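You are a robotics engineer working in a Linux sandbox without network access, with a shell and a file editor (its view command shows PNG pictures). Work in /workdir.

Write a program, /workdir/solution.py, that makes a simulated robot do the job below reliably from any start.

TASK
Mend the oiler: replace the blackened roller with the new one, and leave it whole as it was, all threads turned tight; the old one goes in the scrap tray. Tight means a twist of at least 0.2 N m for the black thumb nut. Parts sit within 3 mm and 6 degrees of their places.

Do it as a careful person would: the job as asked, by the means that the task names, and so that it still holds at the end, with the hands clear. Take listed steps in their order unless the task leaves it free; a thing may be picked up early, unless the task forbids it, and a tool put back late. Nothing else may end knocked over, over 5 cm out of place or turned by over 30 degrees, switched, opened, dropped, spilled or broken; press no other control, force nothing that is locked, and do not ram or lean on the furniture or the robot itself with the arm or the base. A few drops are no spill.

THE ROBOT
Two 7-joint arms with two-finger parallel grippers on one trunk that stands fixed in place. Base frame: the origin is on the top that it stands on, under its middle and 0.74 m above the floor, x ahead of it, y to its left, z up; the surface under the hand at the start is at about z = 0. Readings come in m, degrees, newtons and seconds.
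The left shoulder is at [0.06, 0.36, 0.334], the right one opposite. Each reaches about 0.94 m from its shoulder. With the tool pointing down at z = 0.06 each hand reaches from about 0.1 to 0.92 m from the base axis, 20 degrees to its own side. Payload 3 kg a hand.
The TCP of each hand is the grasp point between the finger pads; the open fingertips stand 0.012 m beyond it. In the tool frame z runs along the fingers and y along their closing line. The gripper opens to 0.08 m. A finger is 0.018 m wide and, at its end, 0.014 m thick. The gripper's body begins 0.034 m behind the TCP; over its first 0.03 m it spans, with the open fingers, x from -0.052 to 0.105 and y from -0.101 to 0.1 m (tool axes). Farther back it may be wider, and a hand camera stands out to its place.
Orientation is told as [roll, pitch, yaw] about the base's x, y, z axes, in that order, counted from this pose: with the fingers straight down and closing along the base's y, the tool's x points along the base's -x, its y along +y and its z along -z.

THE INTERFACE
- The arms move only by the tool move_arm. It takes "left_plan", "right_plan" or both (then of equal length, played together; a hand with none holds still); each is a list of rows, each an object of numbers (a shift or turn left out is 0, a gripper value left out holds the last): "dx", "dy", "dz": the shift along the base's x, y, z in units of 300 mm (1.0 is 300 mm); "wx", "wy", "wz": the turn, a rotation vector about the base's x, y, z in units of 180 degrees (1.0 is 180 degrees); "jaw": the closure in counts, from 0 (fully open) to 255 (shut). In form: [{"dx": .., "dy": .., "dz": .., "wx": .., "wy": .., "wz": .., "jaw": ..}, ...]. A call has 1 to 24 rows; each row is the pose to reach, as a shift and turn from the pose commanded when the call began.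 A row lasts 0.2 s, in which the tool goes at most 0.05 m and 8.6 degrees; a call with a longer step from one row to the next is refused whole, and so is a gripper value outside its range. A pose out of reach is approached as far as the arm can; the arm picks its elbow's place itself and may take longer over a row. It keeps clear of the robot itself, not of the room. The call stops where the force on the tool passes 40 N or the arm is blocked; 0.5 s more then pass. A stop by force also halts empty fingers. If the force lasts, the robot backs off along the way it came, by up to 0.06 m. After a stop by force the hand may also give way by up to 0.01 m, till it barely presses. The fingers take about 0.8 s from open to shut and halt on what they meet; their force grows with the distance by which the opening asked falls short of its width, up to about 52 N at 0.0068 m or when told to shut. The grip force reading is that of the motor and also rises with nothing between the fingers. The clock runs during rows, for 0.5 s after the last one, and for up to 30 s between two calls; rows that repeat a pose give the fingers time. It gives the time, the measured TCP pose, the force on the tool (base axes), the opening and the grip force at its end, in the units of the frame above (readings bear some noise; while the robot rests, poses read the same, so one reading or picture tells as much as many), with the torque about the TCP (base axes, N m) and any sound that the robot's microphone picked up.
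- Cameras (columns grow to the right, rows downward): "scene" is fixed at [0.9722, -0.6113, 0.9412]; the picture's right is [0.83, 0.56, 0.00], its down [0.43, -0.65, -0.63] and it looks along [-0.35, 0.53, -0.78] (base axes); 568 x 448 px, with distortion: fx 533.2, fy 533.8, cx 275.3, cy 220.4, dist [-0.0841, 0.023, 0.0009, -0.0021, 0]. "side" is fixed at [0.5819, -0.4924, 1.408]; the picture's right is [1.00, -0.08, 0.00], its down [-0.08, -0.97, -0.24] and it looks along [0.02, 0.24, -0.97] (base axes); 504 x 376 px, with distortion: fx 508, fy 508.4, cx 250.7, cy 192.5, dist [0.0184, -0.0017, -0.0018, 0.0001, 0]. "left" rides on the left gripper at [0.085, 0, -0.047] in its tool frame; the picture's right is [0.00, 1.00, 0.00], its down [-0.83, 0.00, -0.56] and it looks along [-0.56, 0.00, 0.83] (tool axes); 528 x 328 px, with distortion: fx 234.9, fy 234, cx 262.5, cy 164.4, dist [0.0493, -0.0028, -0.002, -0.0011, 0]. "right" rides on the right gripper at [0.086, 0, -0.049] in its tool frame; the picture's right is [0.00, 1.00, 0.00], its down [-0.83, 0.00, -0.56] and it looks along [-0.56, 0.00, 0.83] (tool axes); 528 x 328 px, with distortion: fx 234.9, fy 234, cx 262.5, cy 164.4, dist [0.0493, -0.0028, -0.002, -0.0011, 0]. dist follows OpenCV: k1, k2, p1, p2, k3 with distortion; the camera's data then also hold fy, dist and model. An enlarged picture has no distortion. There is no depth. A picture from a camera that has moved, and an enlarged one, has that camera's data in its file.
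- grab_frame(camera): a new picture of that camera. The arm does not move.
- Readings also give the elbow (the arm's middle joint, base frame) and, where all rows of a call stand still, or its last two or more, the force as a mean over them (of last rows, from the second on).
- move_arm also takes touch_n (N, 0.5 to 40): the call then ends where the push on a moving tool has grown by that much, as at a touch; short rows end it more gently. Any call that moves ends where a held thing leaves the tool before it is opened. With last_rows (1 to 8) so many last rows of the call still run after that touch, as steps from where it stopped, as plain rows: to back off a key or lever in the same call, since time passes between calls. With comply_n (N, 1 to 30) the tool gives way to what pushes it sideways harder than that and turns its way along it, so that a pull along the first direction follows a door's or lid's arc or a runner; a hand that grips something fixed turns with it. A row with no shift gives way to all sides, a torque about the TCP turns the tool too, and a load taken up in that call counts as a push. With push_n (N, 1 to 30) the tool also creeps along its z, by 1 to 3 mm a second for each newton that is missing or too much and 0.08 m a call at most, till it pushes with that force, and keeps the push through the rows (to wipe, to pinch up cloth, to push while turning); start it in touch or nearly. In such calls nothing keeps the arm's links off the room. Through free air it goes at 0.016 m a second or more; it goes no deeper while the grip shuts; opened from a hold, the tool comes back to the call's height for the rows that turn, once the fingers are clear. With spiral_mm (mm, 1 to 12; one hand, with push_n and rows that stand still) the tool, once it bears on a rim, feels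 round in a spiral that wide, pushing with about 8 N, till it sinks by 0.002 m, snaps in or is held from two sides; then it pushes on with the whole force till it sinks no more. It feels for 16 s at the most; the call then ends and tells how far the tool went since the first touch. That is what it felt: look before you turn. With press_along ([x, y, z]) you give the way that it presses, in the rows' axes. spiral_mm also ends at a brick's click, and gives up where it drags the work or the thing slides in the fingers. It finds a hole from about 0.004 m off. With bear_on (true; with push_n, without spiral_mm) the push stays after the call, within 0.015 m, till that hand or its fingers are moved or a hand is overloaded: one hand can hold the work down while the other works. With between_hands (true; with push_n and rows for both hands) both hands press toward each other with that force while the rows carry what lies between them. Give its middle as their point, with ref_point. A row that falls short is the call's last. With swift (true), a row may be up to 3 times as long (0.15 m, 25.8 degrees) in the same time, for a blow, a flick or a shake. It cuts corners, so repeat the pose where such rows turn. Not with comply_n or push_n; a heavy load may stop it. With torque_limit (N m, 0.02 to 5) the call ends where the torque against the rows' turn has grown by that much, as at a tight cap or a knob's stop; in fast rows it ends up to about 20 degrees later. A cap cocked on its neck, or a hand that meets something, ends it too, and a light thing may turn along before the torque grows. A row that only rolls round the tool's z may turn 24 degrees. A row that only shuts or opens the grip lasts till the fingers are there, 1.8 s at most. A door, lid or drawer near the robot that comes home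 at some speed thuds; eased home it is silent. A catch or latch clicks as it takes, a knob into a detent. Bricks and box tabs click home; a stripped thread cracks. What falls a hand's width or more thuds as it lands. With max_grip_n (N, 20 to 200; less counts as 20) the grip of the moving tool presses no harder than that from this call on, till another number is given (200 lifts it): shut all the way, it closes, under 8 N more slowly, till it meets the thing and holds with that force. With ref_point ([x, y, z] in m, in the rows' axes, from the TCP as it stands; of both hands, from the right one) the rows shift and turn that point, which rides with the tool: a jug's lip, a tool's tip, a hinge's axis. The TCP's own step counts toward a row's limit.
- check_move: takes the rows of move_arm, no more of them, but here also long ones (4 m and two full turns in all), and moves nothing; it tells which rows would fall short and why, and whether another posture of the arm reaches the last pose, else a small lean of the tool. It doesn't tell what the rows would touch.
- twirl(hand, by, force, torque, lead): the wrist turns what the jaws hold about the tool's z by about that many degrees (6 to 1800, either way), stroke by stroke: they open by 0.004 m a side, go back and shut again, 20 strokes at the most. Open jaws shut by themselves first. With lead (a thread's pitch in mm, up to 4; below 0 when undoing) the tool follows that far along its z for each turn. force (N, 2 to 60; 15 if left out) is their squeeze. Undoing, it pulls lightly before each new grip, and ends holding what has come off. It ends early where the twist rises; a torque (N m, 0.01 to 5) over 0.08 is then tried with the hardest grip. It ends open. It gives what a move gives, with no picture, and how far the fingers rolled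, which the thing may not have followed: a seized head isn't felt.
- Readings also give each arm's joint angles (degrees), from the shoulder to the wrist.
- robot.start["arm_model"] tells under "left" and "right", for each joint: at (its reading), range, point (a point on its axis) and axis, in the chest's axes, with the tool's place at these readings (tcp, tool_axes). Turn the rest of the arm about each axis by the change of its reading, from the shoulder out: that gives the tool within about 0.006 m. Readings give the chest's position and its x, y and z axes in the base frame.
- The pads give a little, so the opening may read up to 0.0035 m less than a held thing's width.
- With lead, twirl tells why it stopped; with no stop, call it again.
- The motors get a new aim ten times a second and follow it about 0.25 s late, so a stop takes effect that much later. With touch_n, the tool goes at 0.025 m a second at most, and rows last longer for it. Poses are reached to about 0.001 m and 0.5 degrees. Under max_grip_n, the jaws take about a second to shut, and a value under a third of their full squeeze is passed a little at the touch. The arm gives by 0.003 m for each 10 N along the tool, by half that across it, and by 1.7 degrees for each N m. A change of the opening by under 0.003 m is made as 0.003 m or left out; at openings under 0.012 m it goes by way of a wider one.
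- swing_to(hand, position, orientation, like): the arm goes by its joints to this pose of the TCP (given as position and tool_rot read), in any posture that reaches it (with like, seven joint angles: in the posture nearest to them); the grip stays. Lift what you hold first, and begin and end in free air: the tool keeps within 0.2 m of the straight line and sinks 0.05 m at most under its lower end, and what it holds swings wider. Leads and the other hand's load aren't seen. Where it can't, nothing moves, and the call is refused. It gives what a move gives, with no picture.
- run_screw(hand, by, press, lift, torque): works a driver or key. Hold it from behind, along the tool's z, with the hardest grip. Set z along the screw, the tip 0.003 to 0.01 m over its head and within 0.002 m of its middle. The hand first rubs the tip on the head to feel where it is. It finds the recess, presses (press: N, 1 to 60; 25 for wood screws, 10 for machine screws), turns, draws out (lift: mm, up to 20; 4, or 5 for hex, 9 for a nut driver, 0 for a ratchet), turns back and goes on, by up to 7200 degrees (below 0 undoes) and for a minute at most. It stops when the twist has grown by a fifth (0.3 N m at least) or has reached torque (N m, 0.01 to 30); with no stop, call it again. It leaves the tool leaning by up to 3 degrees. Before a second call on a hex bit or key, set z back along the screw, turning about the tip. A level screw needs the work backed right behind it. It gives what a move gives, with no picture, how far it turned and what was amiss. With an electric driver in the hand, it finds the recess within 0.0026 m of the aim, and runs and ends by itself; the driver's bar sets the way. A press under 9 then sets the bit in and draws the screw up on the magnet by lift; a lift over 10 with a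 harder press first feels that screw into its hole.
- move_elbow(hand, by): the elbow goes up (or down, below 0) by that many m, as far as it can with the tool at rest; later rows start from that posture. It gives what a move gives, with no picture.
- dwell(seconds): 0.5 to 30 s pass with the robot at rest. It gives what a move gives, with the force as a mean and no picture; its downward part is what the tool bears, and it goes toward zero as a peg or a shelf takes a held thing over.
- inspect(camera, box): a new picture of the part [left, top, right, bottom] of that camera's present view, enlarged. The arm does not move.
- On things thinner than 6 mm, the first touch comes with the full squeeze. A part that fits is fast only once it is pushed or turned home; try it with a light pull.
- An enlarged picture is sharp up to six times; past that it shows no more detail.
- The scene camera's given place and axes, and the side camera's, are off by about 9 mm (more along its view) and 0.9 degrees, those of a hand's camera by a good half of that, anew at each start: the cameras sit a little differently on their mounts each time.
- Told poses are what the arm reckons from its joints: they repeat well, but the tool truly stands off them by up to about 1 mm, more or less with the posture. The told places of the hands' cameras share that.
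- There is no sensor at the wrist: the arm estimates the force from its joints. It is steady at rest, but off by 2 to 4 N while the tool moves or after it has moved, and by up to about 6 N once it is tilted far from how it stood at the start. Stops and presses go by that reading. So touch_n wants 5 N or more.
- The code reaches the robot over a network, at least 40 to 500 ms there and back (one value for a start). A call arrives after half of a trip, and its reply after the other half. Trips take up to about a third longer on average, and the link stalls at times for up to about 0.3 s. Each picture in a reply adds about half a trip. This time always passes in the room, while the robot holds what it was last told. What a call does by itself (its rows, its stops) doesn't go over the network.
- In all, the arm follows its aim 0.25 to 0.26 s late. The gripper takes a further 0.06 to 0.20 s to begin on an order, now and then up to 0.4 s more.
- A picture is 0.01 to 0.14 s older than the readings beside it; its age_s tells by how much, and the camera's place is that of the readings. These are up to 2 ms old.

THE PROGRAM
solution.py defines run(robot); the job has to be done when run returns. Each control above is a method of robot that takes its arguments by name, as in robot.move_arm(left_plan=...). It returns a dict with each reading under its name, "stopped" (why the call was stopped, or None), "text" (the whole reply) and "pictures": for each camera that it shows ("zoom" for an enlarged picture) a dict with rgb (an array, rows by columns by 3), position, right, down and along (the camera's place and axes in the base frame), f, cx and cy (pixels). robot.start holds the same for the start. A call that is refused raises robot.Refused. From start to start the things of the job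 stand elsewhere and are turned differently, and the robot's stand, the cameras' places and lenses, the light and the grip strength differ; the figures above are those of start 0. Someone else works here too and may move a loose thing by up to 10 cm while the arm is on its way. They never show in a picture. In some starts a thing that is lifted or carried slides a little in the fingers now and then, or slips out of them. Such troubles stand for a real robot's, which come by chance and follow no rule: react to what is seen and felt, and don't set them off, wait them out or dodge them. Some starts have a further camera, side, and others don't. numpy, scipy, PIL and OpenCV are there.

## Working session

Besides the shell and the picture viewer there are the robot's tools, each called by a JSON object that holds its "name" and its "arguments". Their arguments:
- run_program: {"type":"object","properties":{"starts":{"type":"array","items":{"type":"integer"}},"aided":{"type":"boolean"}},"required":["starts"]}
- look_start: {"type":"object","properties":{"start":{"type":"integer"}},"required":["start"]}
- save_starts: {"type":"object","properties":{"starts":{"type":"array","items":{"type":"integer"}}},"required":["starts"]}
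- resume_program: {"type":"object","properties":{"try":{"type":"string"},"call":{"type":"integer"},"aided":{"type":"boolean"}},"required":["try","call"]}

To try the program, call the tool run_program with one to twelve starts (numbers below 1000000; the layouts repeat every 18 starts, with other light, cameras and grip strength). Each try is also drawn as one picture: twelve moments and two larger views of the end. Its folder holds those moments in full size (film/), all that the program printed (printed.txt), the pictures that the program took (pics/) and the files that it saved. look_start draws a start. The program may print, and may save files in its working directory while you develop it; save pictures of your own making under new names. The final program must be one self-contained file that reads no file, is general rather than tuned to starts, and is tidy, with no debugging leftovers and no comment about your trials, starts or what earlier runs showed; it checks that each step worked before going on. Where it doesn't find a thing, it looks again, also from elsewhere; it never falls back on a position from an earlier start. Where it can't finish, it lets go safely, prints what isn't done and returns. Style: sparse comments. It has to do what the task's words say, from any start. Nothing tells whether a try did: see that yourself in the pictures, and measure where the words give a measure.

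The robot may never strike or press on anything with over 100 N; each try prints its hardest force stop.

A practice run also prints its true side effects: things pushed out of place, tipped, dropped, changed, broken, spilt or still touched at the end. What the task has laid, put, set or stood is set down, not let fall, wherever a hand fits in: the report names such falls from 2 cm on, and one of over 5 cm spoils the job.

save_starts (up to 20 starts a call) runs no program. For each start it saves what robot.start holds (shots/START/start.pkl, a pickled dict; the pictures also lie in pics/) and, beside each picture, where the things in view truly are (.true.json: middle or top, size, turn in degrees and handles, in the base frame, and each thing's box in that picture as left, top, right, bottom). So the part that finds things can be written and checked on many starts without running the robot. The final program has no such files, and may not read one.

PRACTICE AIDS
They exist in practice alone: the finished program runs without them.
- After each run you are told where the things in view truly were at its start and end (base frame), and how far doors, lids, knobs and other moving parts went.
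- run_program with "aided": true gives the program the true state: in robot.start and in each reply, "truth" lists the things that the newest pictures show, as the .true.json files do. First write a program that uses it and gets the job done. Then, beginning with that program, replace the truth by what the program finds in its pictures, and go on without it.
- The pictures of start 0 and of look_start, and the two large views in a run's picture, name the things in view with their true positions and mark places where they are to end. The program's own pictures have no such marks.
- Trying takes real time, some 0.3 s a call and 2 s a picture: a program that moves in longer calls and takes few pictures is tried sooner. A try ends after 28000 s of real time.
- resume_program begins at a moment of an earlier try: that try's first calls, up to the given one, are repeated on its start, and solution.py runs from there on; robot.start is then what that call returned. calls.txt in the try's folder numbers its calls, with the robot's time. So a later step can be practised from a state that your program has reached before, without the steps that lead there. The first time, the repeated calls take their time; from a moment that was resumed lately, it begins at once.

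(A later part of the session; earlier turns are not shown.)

View /tmp/m0.png

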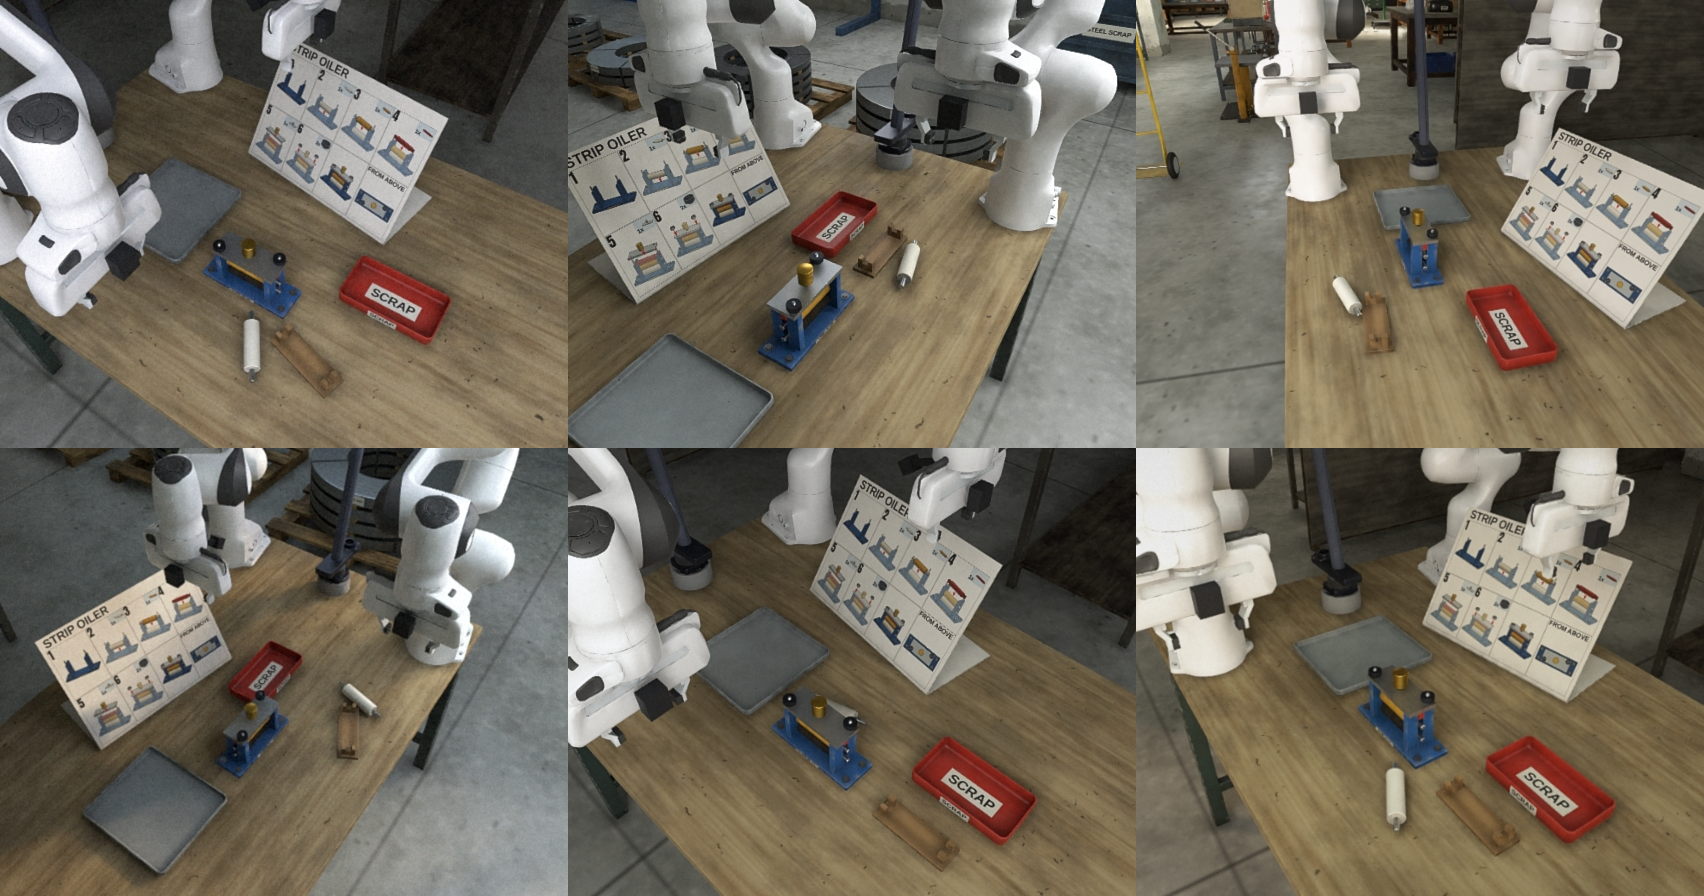

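View /tmp/m1.png

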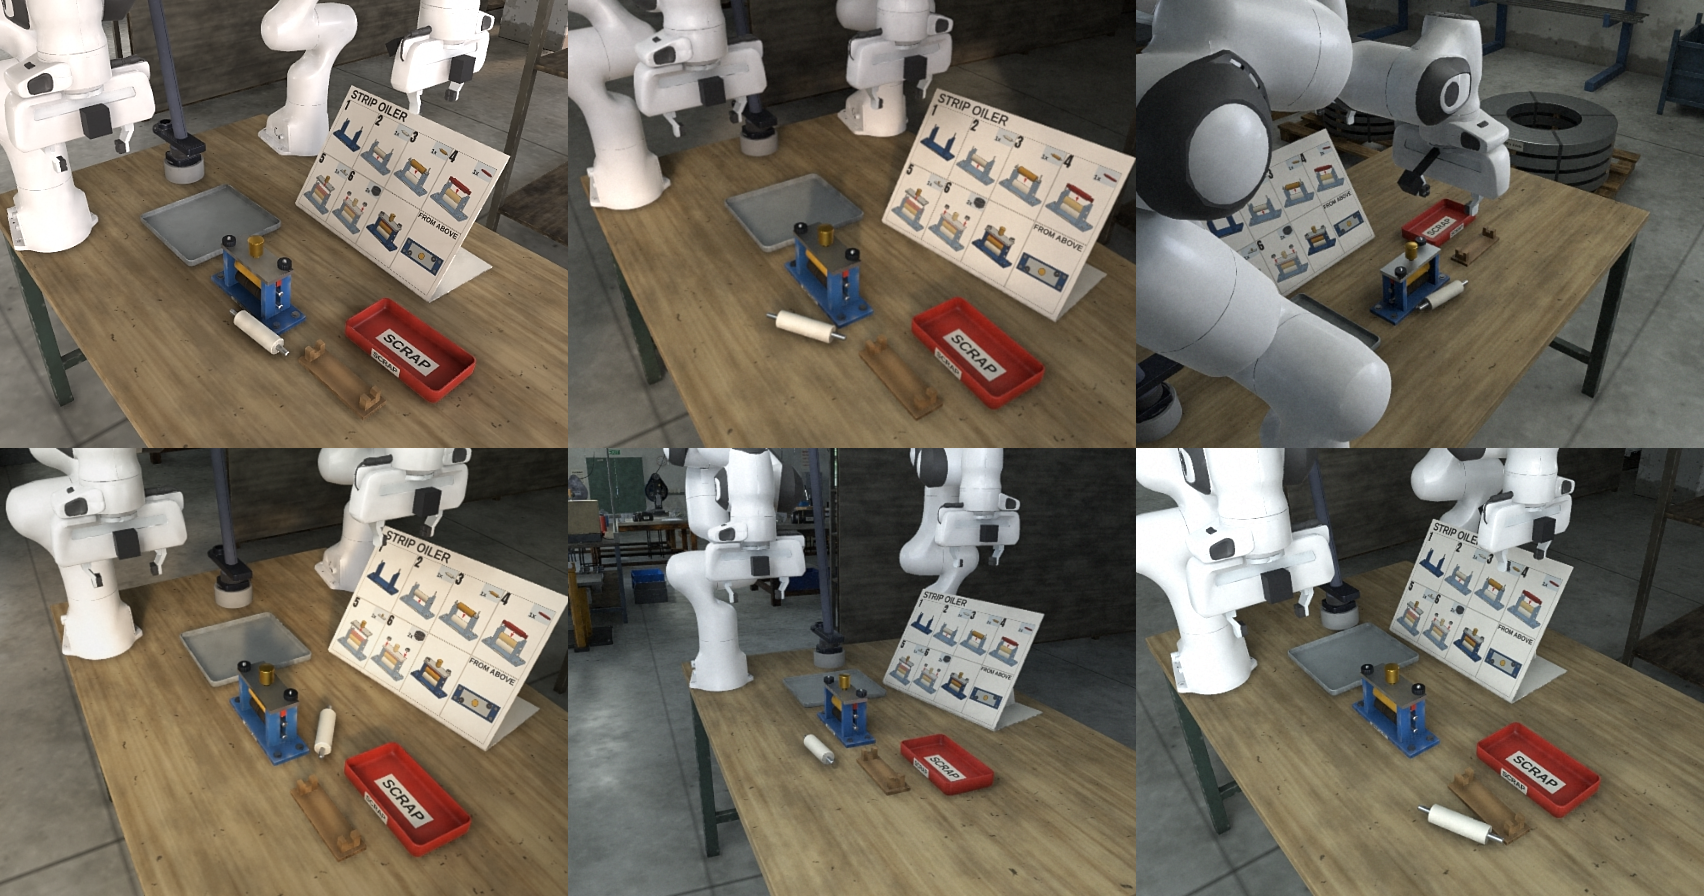

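View /tmp/m2.png

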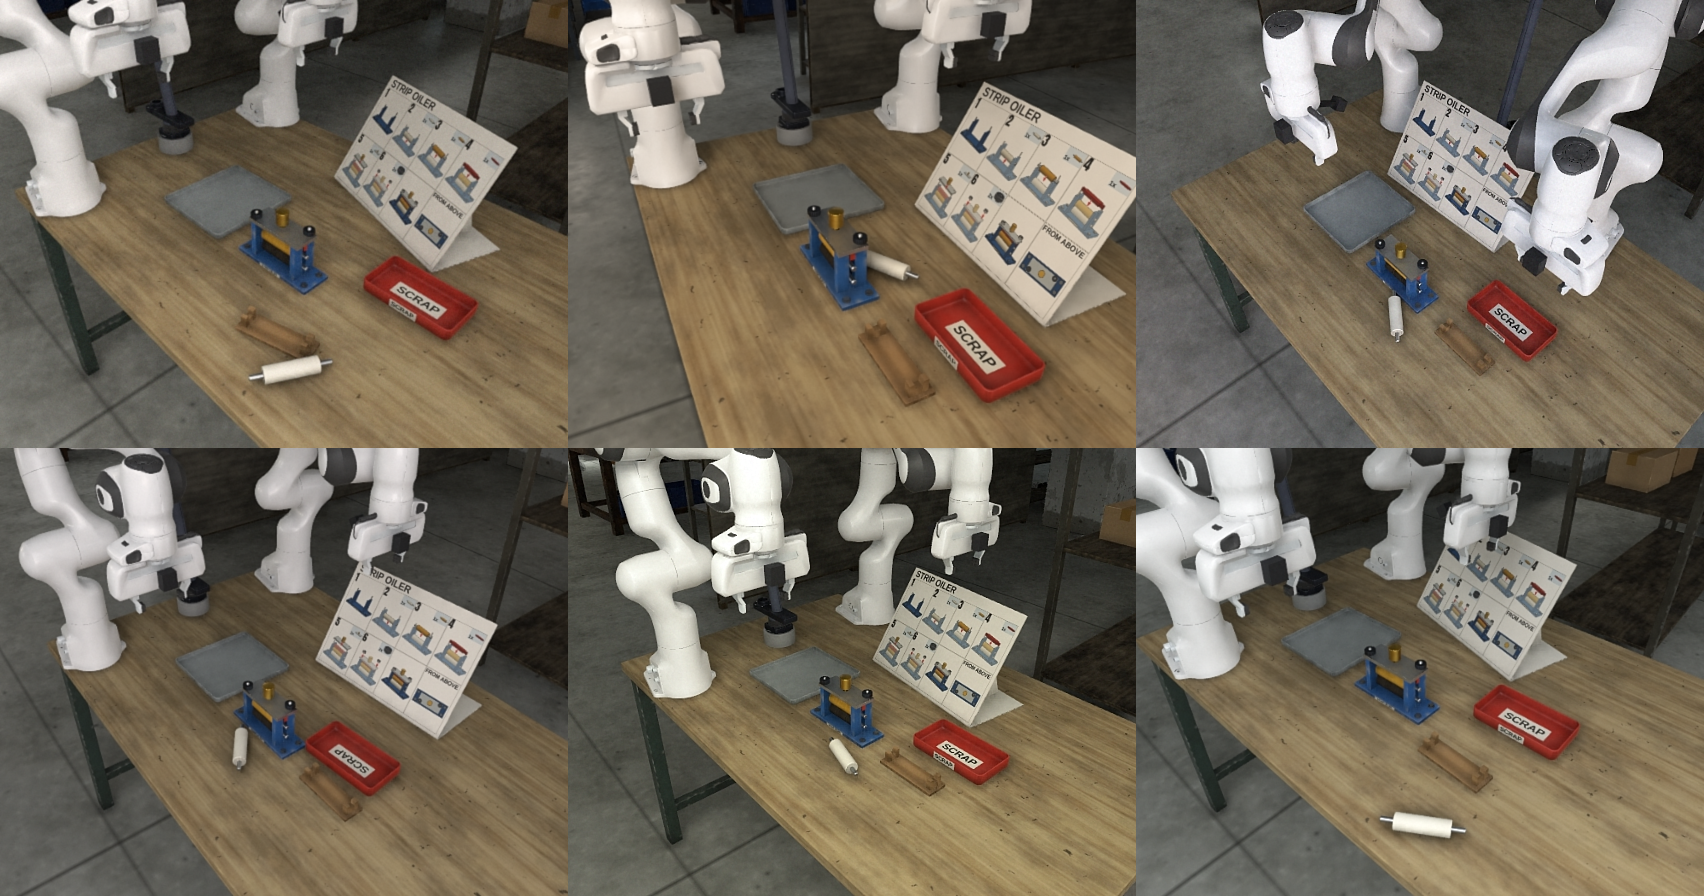

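```bash
cd /workdir; cat > lib0.py <<'EOF'
import numpy as np, cv2, pickle
from scipy.spatial.transform import Rotation as Rot
R0 = np.diag([-1.0, 1.0, -1.0])
def rot_of(rpy): return Rot.from_euler('xyz', rpy, degrees=True).as_matrix() @ R0
def rpy_of(R): return Rot.from_matrix(R @ R0.T).as_euler('xyz', degrees=True)
class Arm:
    def __init__(s, robot, hand):
        s.robot, s.hand = robot, hand
        s.last = robot.start
        s.sync()
    def sync(s):
        s.p = np.array(s.last[s.hand+'_position'], float); s.R = rot_of(s.last[s.hand+'_tool_rot'])
    @property
    def pos(s): return np.array(s.last[s.hand+'_position'], float)
    def goto(s, p=None, R=None, step=0.04, ang=8.0, jaw=None, hold=0, **kw):
        p = s.p if p is None else np.array(p, float); R = s.R if R is None else R
        rv = Rot.from_matrix(R @ s.R.T).as_rotvec()
        n = max(1, int(np.ceil(max(np.linalg.norm(p-s.p)/step, np.degrees(np.linalg.norm(rv))/ang))))
        d = (p-s.p)/n; w = rv/n
        while n > 0:
            k = min(n, 24-hold); n -= k
            rows = []
            for i in list(range(1, k+1)) + ([k]*hold if n == 0 else []):
                r = dict(zip(('dx','dy','dz','wx','wy','wz'), map(float, list(d*i/0.3)+list(w*i/np.pi))))
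                if jaw is not None: r['jaw'] = jaw
                rows.append(r)
            s.last = s.robot.move_arm(**{s.hand+'_plan': rows}, **kw)
            if s.last['stopped']:
                s.sync(); return s.last
            s.p = s.p + d*k; s.R = Rot.from_rotvec(w*k).as_matrix() @ s.R
        return s.last
EOF
cat lib0.py > solution.py; cat >> solution.py <<'EOF'
def run(robot):
    a = Arm(robot, 'right')
    print(robot.start.get('truth'))
    r = robot.inspect(camera='scene', box=[245,40,450,250]); print(r['text']); print({k:(v if k!='rgb' else v.shape) for k,v in r['pictures']['zoom'].items()})
    r = robot.inspect(camera='scene', box=[195,225,305,320])
    r = a.goto([0.6,-0.145,0.25]); print(r['text'], list(r['pictures']), r.keys())
    r = robot.grab_frame(camera='right'); print(r['text'])
    r = robot.inspect(camera='right', box=[170,60,360,230]); print({k:(v if k!='rgb' else v.shape) for k,v in r['pictures']['zoom'].items()})
    r = a.goto([0.6,-0.2,0.17], rot_of([0,0,90])); print(r['text'])
    r = robot.grab_frame(camera='right')
    r = robot.inspect(camera='right', box=[130,30,400,230])
    r = a.goto([0.6,-0.25,0.12], rot_of([0,-25,90])); print(r['text'])
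    r = robot.grab_frame(camera='right')
    r = robot.inspect(camera='right', box=[130,30,400,230])
    r = a.goto([0.6,-0.2,0.25], rot_of([0,0,90]))
    r = a.goto([0.55,0.0,0.22], rot_of([0,-15,90]))
    r = robot.grab_frame(camera='right')
    r = robot.inspect(camera='right', box=[100,0,460,230])
    r = a.goto([0.5,-0.145,0.25], rot_of([0,0,0]))
    r = a.goto([0.48,-0.145,0.10], rot_of([0,-15,0]))
    r = robot.grab_frame(camera='right')
    r = robot.inspect(camera='right', box=[160,0,360,200])
EOF
```

```text
(no output)
```

{"name": "run_program", "arguments": {"starts": [0], "aided": true}}

```text
start 0: the program ran to its end; ended at 21 s after 19 calls; force stops 0; side effects: none; picture: runs/002_start0/film.png
truly, at the start (base frame, m): new roller middle [0.684, -0.265, 0.015], turned -55.0 degrees; yellow upper roller middle [0.6, -0.145, 0.06], turned 0.0 degrees; oiler bridge middle [0.6, -0.145, 0.115], turned 0.0 degrees; black thumb nut middle [0.543, -0.163, 0.107], turned 0.0 degrees; black thumb nut middle [0.657, -0.127, 0.107], turned 0.0 degrees; blackened roller middle [0.6, -0.145, 0.03], turned 0.0 degrees; scrap tray top [0.865, -0.03, 0.004], turned 0.0 degrees; oiler leaflet middle [0.597, 0.222, 0.133], turned -11.0 degrees; wooden roller rest middle [0.782, -0.231, 0.016], turned -16.0 degrees
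truly, at the end (base frame, m): new roller middle [0.684, -0.265, 0.015], turned -55.0 degrees; yellow upper roller middle [0.6, -0.145, 0.06], turned 0.0 degrees; red wick bar middle [0.6, -0.145, 0.082], turned 0.0 degrees; oiler bridge middle [0.6, -0.145, 0.115], turned 0.0 degrees; black thumb nut middle [0.543, -0.163, 0.107], turned 0.0 degrees; black thumb nut middle [0.657, -0.127, 0.107], turned 0.0 degrees; blackened roller middle [0.6, -0.145, 0.03], turned 0.0 degrees; scrap tray top [0.865, -0.03, 0.004], turned 0.0 degrees; grey parts tray middle [0.335, -0.075, 0.008], turned 0.0 degrees; wooden roller rest middle [0.782, -0.231, 0.016], turned -16.0 degrees; oiler leaflet middle [0.597, 0.222, 0.133], turned -11.0 degrees; scrap tray middle [0.865, -0.03, 0.015], turned 0.0 degrees
right_finger_force: 0.1
right_joint angles: [8.7, 11.0, 13.4, 117.3, -3.2, 52.0, 23.9]
right_elbow: [0.1951, -0.32, 0.629]
right joints allow a turn about the tool's z of: [90.0, -260.0]
chest position: [0.0, -0.0001, 0.334]
chest axes: [[1.0, 0.0, 0.0], [0.0, 1.0, 0.0], [0.0, 0.0, 1.0]] [] dict_keys(['stopped', 'text', 'clock', 'left_position', 'left_tool_rot', 'left_ft_force', 'left_ft_torque', 'left_opening', 'left_finger_force', 'left_joint angles', 'left_elbow', 'right_position', 'right_tool_rot', 'right_ft_force', 'right_ft_torque', 'right_opening', 'right_finger_force', 'right_joint angles', 'right_elbow', "right joints allow a turn about the tool's z of", 'chest position', 'chest axes', 'truth', 'pictures'])
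taken
{'position': array([ 0.514 , -0.1458,  0.2995]), 'right': array([ 4.e-04,  1.e+00, -4.e-04]), 'down': array([ 0.8273, -0.    ,  0.5618]), 'along': array([ 5.618e-01, -6.000e-04, -8.273e-01]), 'f': 455.9, 'cx': 258.9, 'cy': 200.8, 'age_s': 0.037, 'rgb': (328, 528, 3)}
clock: 7.4
left_position: [0.562, 0.0981, 0.4027]
left_tool_rot: [0.0, 0.0, 0.0]
left_ft_force: [0.4, 0.4, -0.1]
left_ft_torque: [-0.03, -0.01, -0.04]
left_opening: 0.08
left_finger_force: 0.0
left_joint angles: [23.3, 1.0, 4.3, 106.8, -0.1, 72.3, 27.6]
left_elbow: [0.1379, 0.3198, 0.6489]
right_position: [0.6002, -0.201, 0.1704]
right_tool_rot: [0.1, 0.1, 90.0]
right_ft_force: [0.3, 0.4, -0.7]
right_ft_torque: [-0.01, 0.33, -0.12]
right_opening: 0.08
right_finger_force: 0.0
right_joint angles: [-3.4, 16.4, 19.9, 124.0, -8.5, 40.9, -67.7]
right_elbow: [0.225, -0.342, 0.615]
right joints allow a turn about the tool's z of: [200.0, -170.0]
chest position: [0.0, -0.0001, 0.334]
chest axes: [[1.0, 0.0, 0.0], [0.0, 1.0, 0.0], [0.0, 0.0, 1.0]]
clock: 10.4
left_position: [0.562, 0.0982, 0.4027]
left_tool_rot: [0.0, 0.1, 0.0]
left_ft_force: [0.5, 0.4, -0.1]
left_ft_torque: [-0.03, 0.04, -0.04]
left_opening: 0.08
left_finger_force: 0.0
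left_joint angles: [23.3, 1.0, 4.3, 106.8, -0.1, 72.3, 27.6]
left_elbow: [0.1379, 0.3198, 0.6489]
right_position: [0.5996, -0.2495, 0.12]
right_tool_rot: [-0.2, -24.8, 90.1]
right_ft_force: [-0.2, 0.4, -1.3]
right_ft_torque: [-0.15, 0.03, 0.03]
right_opening: 0.08
right_finger_force: 0.1
right_joint angles: [-25.1, 23.5, 32.6, 128.5, 24.1, 31.2, -105.8]
right_elbow: [0.2509, -0.4, 0.5961]
right joints allow a turn about the tool's z of: [240.0, -160.0]
chest position: [0.0, -0.0001, 0.334]
chest axes: [[1.0, 0.0, 0.0], [0.0, 1.0, 0.0], [0.0, 0.0, 1.0]]
```

```bash
cd /workdir; ls -R runs/002_start0; cat runs/002_start0/calls.txt; head -c 3000 runs/002_start0/printed.txt; cd runs/002_start0/pics; python3 -c "
import cv2,glob,numpy as np
fs=sorted(glob.glob('*zoom*.png'));print(fs)
ims=[cv2.resize(cv2.imread(f),None,fx=1.5,fy=1.5,interpolation=cv2.INTER_CUBIC) for f in fs]
H=max(i.shape[0] for i in ims);W=max(i.shape[1] for i in ims)
ims=[cv2.copyMakeBorder(i,0,H-i.shape[0],0,W-i.shape[1],0) for i in ims]
cv2.imwrite('/tmp/a.png',np.hstack(ims[:2]))
ims=[i[:492,:792] for i in ims[2:]]
ims.append(ims[0]*0)
cv2.imwrite('/tmp/b.png',np.vstack([np.hstack(ims[0:2]),np.hstack(ims[2:4]),np.hstack(ims[4:6])]))
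"
```

```text
runs/002_start0:
calls.txt
film
film.png
pics
printed.txt
solution.py

runs/002_start0/film:
00_0s.png
01_0s.png
02_7s.png
03_7s.png
04_7s.png
05_13s.png
06_13s.png
07_18s.png
08_18s.png
09_18s.png
10_21s.png
11_21s.png

runs/002_start0/pics:
000_left.json
000_left.png
000_right.json
000_right.png
000_scene.json
000_scene.png
000_side.json
000_side.png
001_zoom.json
001_zoom.png
002_zoom.json
002_zoom.png
004_right.json
004_right.png
005_zoom.json
005_zoom.png
008_right.json
008_right.png
009_zoom.json
009_zoom.png
011_right.json
011_right.png
012_zoom.json
012_zoom.png
016_right.json
016_right.png
017_zoom.json
017_zoom.png
021_right.json
021_right.png
022_zoom.json
022_zoom.png
1 0.1 s inspect
2 0.5 s inspect
3 3.5 s move_arm
4 3.8 s grab_frame
5 4.1 s inspect
6 7.4 s move_arm
7 7.6 s grab_frame
8 7.9 s inspect
9 10.4 s move_arm
10 10.6 s grab_frame
11 10.9 s inspect
12 12.7 s move_arm
13 14.7 s move_arm
14 14.9 s grab_frame
15 15.2 s inspect
16 18.4 s move_arm
17 20.0 s move_arm
18 20.2 s grab_frame
19 20.6 s inspect
[{'name': 'new roller', 'centre': [0.684, -0.265, 0.015], 'size': [0.144, 0.03, 0.03], 'yaw': -55.0, 'tilt': 0, 'foot_top_z': [0.0, 0.03]}, {'name': 'yellow upper roller', 'centre': [0.6, -0.145, 0.06], 'size': [0.144, 0.03, 0.03], 'yaw': 0.0, 'tilt': 0, 'foot_top_z': [0.045, 0.075]}, {'name': 'oiler bridge', 'centre': [0.6, -0.145, 0.115], 'size': [0.14, 0.056, 0.046], 'yaw': 0.0, 'tilt': 0, 'foot_top_z': [0.092, 0.138]}, {'name': 'black thumb nut', 'centre': [0.543, -0.163, 0.107], 'size': [0.025, 0.025, 0.014], 'yaw': 0.0, 'tilt': 0, 'foot_top_z': [0.1, 0.114]}, {'name': 'black thumb nut', 'centre': [0.657, -0.127, 0.107], 'size': [0.025, 0.025, 0.014], 'yaw': 0.0, 'tilt': 0, 'foot_top_z': [0.1, 0.114]}, {'name': 'blackened roller', 'centre':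 [0.6, -0.145, 0.03], 'size': [0.144, 0.03, 0.03], 'yaw': 0.0, 'tilt': 0, 'foot_top_z': [0.015, 0.045]}, {'name': 'scrap tray', 'top': [0.865, -0.03, 0.004], 'size': [0.184, 0.094], 'yaw': 0.0}, {'name': 'oiler leaflet', 'centre': [0.597, 0.222, 0.133], 'size': [0.42, 0.193, 0.265], 'yaw': -11.0, 'tilt': 0, 'foot_top_z': [0.0, 0.265]}, {'name': 'wooden roller rest', 'centre': [0.782, -0.231, 0.016], 'size': [0.15, 0.05, 0.032], 'yaw': -16.0, 'tilt': 0, 'foot_top_z': [0.0, 0.032]}]
2.09 times; it has an f, cx and cy of its own
{'position': array([ 0.9722, -0.6113,  0.9412]), 'right': array([0.8318, 0.555 , 0.    ]), 'down': array([ 0.4304, -0.645 , -0.6315]), 'along': array([-0.3505,  0.5253, -0.7754]), 'f': 1113.7, 'cx': 129.2, 'cy': 384.3, 'age_s': 0.042, 'rgb': (447, 568, 3)}
clock: 3.5
left_position: [0.562, 0.098, 0.4027]
left_tool_rot: [0.0, 0.0, 0.0]
left_ft_force: [0.4, 0.4, 0.0]
left_ft_torque: [-0.03, -0.01, -0.04]
left_opening: 0.08
left_finger_force: 0.1
left_joint angles: [23.3, 1.0, 4.3, 106.8, -0.1, 72.3, 27.6]
left_elbow: [0.1379, 0.3198, 0.6489]
right_position: [0.6002, -0.1457, 0.2502]
right_tool_rot: [0.0, 0.0, 0.0]
right_ft_force: [-0.4, 0.5, -1.2]
right_ft_torque: [-0.09, -0.16, 0.09]
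right_opening: 0.08
right_finger_force: 0.1
right_joint angles: [8.7, 11.0, 13.4, 117.3, -3.2, 52.0, 23.9]
right_elbow: [0.1951, -0.32, 0.629]
right joints allow a turn about the tool's z of: [90.0, -260.0]
chest position: [0.0, -0.0001, 0.334]
chest axes: [[1.0, 0.0, 0.0], [0.0, 1.0, 0.0], [0.0, 0.0, 1.0]] [] dict_keys(['stopped', 'text', 'clock', 'left_position', 'left_tool_rot', 'left_ft_force', 'left_ft_torque', 'left_opening', 'left_finger_force', 'left_joint angles', 'left_elbow', 'right_position', 'right_tool_rot', 'right_ft_force', 'right_ft_torque', 'right_opening', 'right_finger_force', 'right_joint angles', 'right_elbow', "right joints allow a turn about the tool's z of", 'chest position', 'chest axes', 'truth', 'pictures'])
taken
{'position': array([ 0.514 , -0.1458,  0.2995]), 'right': array([ 4.e-04,  1.e+00, -4.e-04]), 'down': array([ 0.8273, -0.    ,  0.5618]), 'along': array([ 5.618e-01, -6.000e-04, -8.273e-01]), 'f': 455.9, 'cx': 258.9, 'cy': 200.8, 'age_s': 0.037, 'rgb': (328, 528, 3)}
c['001_zoom.png', '002_zoom.png', '005_zoom.png', '009_zoom.png', '012_zoom.png', '017_zoom.png', '022_zoom.png']
```

View /tmp/a.png

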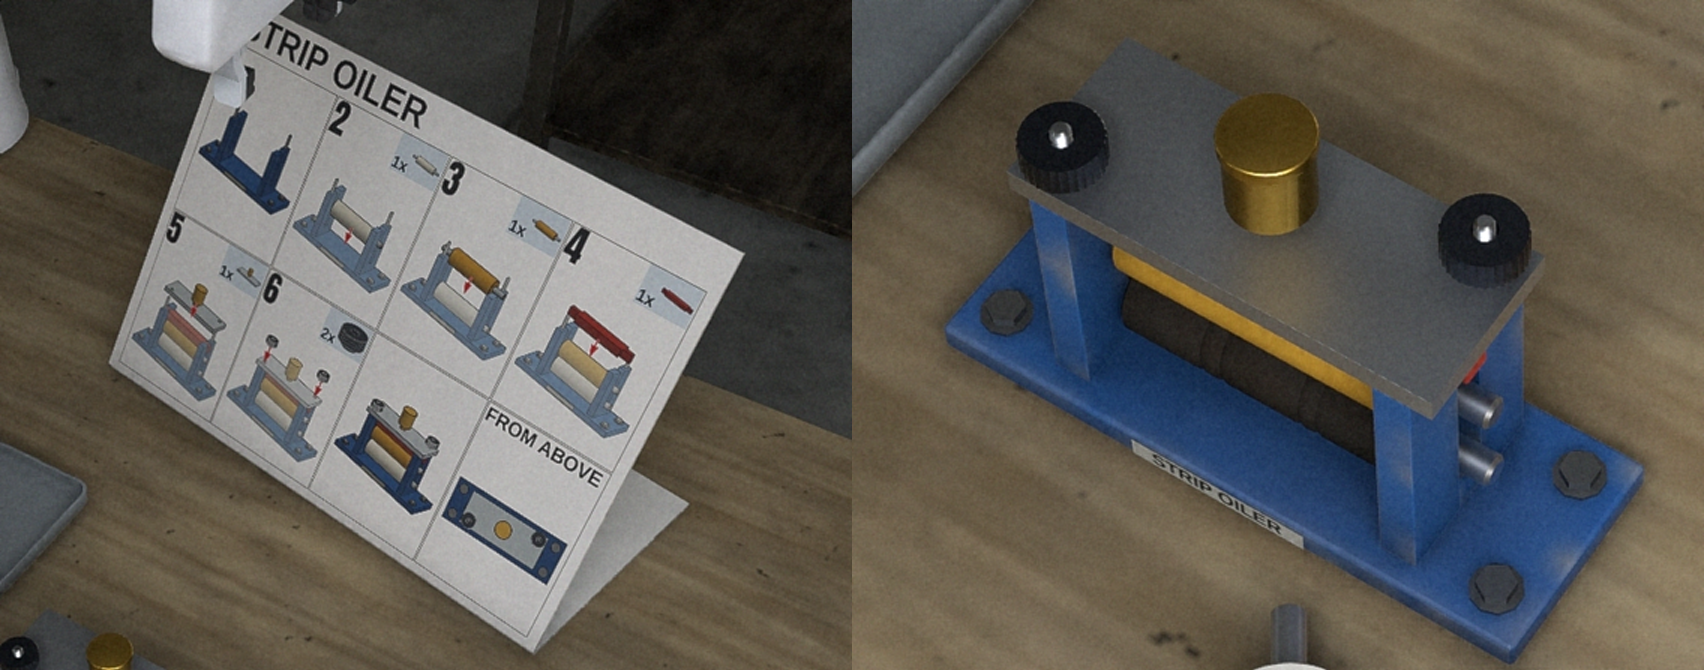

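View /tmp/b.png

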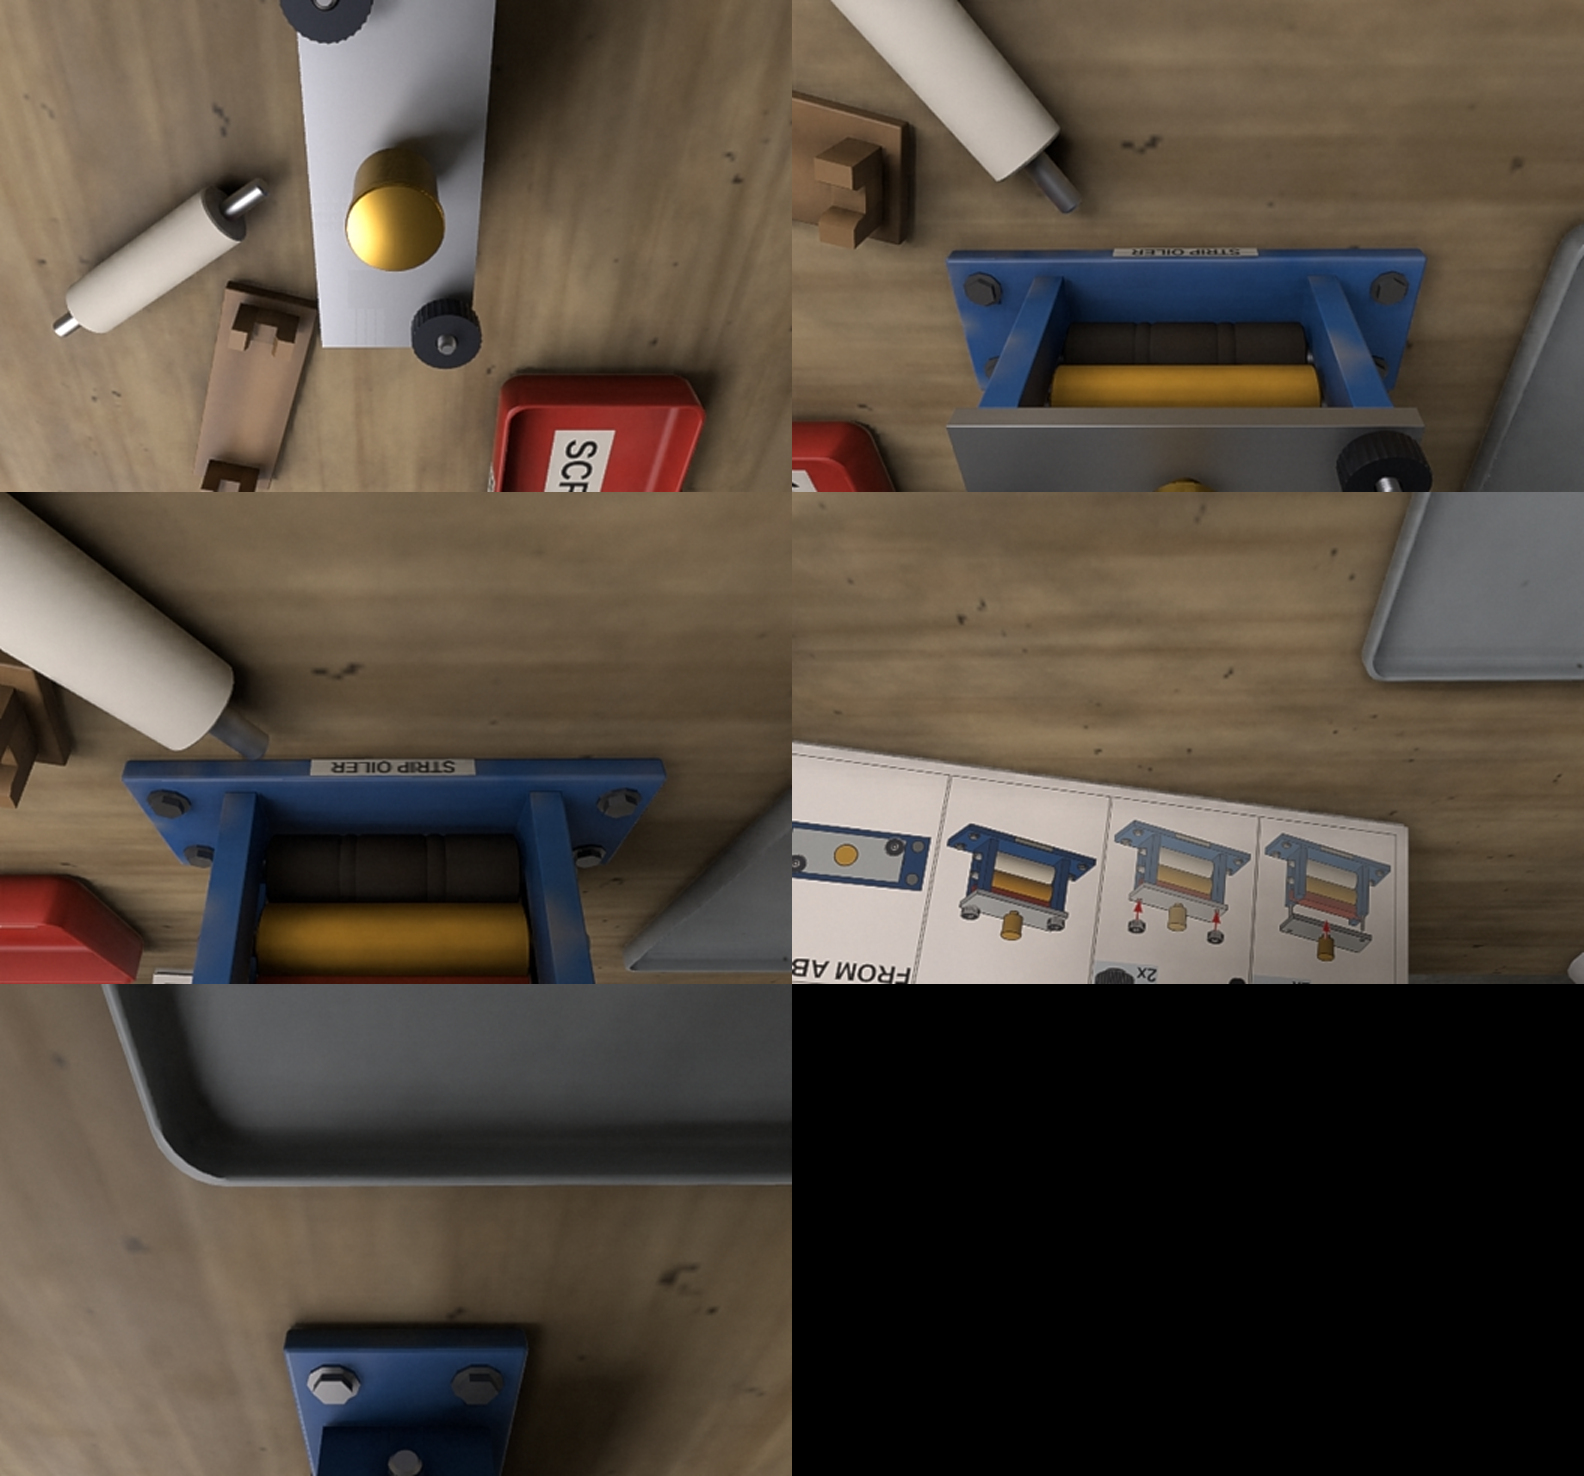

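```bash
cd /workdir; cat lib0.py > solution.py; cat >> solution.py <<'EOF'
def proj(pic, P):
    d = np.array(P)-pic['position']; z = d@pic['along']
    return np.array([pic['cx']+pic['f']*(d@pic['right'])/z, pic['cy']+pic['f']*(d@pic['down'])/z])
def run(robot):
    a = Arm(robot, 'right')
    sc = robot.start['pictures']['scene']
    P = sc['position']+0.72*sc['along']
    out=[]
    z = sc['down']/np.linalg.norm(sc['down'])
    for y in (sc['along'], sc['right'], -sc['right']):
        y = y - z*(y@z); y/=np.linalg.norm(y)
        R = np.c_[np.cross(y,z), y, z]
        try:
            r = robot.swing_to(hand='right', position=list(map(float,P)), orientation=list(map(float,rpy_of(R))))
        except robot.Refused as e:
            print(e); continue
        print(r['right_position'], r['right_tool_rot'], r['right_joint angles'])
        u,v = proj(sc,P)
        q = robot.inspect(camera='scene', box=[int(u-95),int(v-125),int(u+95),int(v+25)])
        out.append((r['right_position'], r['right_tool_rot'], q['pictures']['zoom']))
    pickle.dump(out, open('hand.pkl','wb'))
EOF
```

```text
(no output)
```

{"name": "run_program", "arguments": {"starts": [0], "aided": true}}

```text
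start 0: the program ran to its end; ended at 12 s after 6 calls; force stops 0; side effects: none; picture: runs/003_start0/film.png
truly, at the start (base frame, m): new roller middle [0.684, -0.265, 0.015], turned -55.0 degrees; yellow upper roller middle [0.6, -0.145, 0.06], turned 0.0 degrees; oiler bridge middle [0.6, -0.145, 0.115], turned 0.0 degrees; black thumb nut middle [0.543, -0.163, 0.107], turned 0.0 degrees; black thumb nut middle [0.657, -0.127, 0.107], turned 0.0 degrees; blackened roller middle [0.6, -0.145, 0.03], turned 0.0 degrees; scrap tray top [0.865, -0.03, 0.004], turned 0.0 degrees; oiler leaflet middle [0.597, 0.222, 0.133], turned -11.0 degrees; wooden roller rest middle [0.782, -0.231, 0.016], turned -16.0 degrees
truly, at the end (base frame, m): new roller middle [0.684, -0.265, 0.015], turned -55.0 degrees; yellow upper roller middle [0.6, -0.145, 0.06], turned 0.0 degrees; oiler bridge middle [0.6, -0.145, 0.115], turned 0.0 degrees; black thumb nut middle [0.543, -0.163, 0.107], turned 0.0 degrees; black thumb nut middle [0.657, -0.127, 0.107], turned 0.0 degrees; blackened roller middle [0.6, -0.145, 0.03], turned 0.0 degrees; scrap tray top [0.865, -0.03, 0.004], turned 0.0 degrees; oiler leaflet middle [0.597, 0.222, 0.133], turned -11.0 degrees; wooden roller rest middle [0.782, -0.231, 0.016], turned -16.0 degrees
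[0.7201, -0.2336, 0.3829] [-50.9, 0.2, 33.4] [41.4, 16.4, -22.4, 100.1, -50.5, 62.2, 10.8]
[0.7199, -0.2334, 0.3837] [0.3, -50.7, -56.4] [80.7, 34.5, -72.6, 103.2, -20.1, 49.2, 84.3]
[0.7203, -0.2332, 0.3832] [0.2, 50.9, 123.7] [59.1, 19.7, -43.2, 100.9, -43.2, 58.0, -82.7]
```

```bash
cd /workdir; ls runs/003_start0; cat > /tmp/v.py <<'EOF'
import pickle, cv2, numpy as np
from lib0 import *
out=pickle.load(open('runs/003_start0/hand.pkl','rb'))
def proj(pic, P):
    d = np.array(P)-pic['position']; z = d@pic['along']
    return np.array([pic['cx']+pic['f']*(d@pic['right'])/z, pic['cy']+pic['f']*(d@pic['down'])/z])
ims=[]
for k,(p,r,pic) in enumerate(out):
    R=rot_of(r); im=cv2.resize(pic['rgb'][:,:,::-1],None,fx=1.5,fy=1.5,interpolation=cv2.INTER_CUBIC)
    ax=0 if k==0 else 1
    for a in range(-10,12):
        for b in range(-12,3):
            q=np.array(p)+R[:,ax]*a*0.01+R[:,2]*b*0.01
            u=proj(pic,q)*1.5
            cv2.circle(im,tuple(int(x) for x in u),2 if (a%5==0 or b%5==0) else 1,(0,0,255) if a==0 or b==0 else (0,200,0),-1)
    ims.append(im)
ims.append(ims[0]*0)
cv2.imwrite('/tmp/a.png',np.vstack([np.hstack(ims[:2]),np.hstack(ims[2:4])]))
EOF
PYTHONPATH=. python3 /tmp/v.py
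```

```text
calls.txt
film
film.png
hand.pkl
pics
printed.txt
solution.pyTraceback (most recent call last):
  File "/tmp/v.py", line 1, in <module>
    import pickle, cv2, numpy as np
ModuleNotFoundError: No module named 'cv2'
```

View /tmp/a.png

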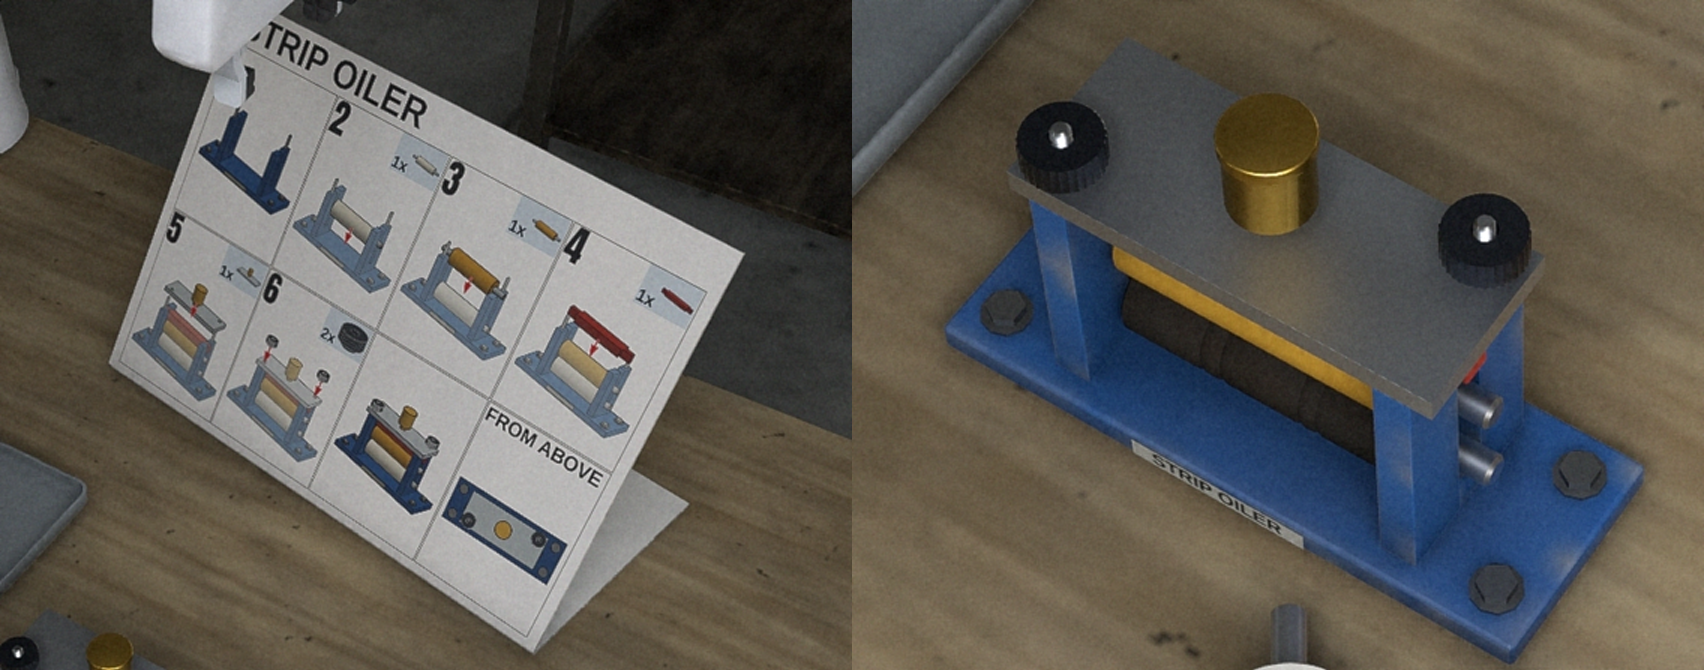

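```bash
cd /workdir; echo $PYTHONPATH; mkdir -p dev; cp /tmp/v.py dev/v.py; cp lib0.py dev/; python3 dev/v.py
```

```text
(no output)
```

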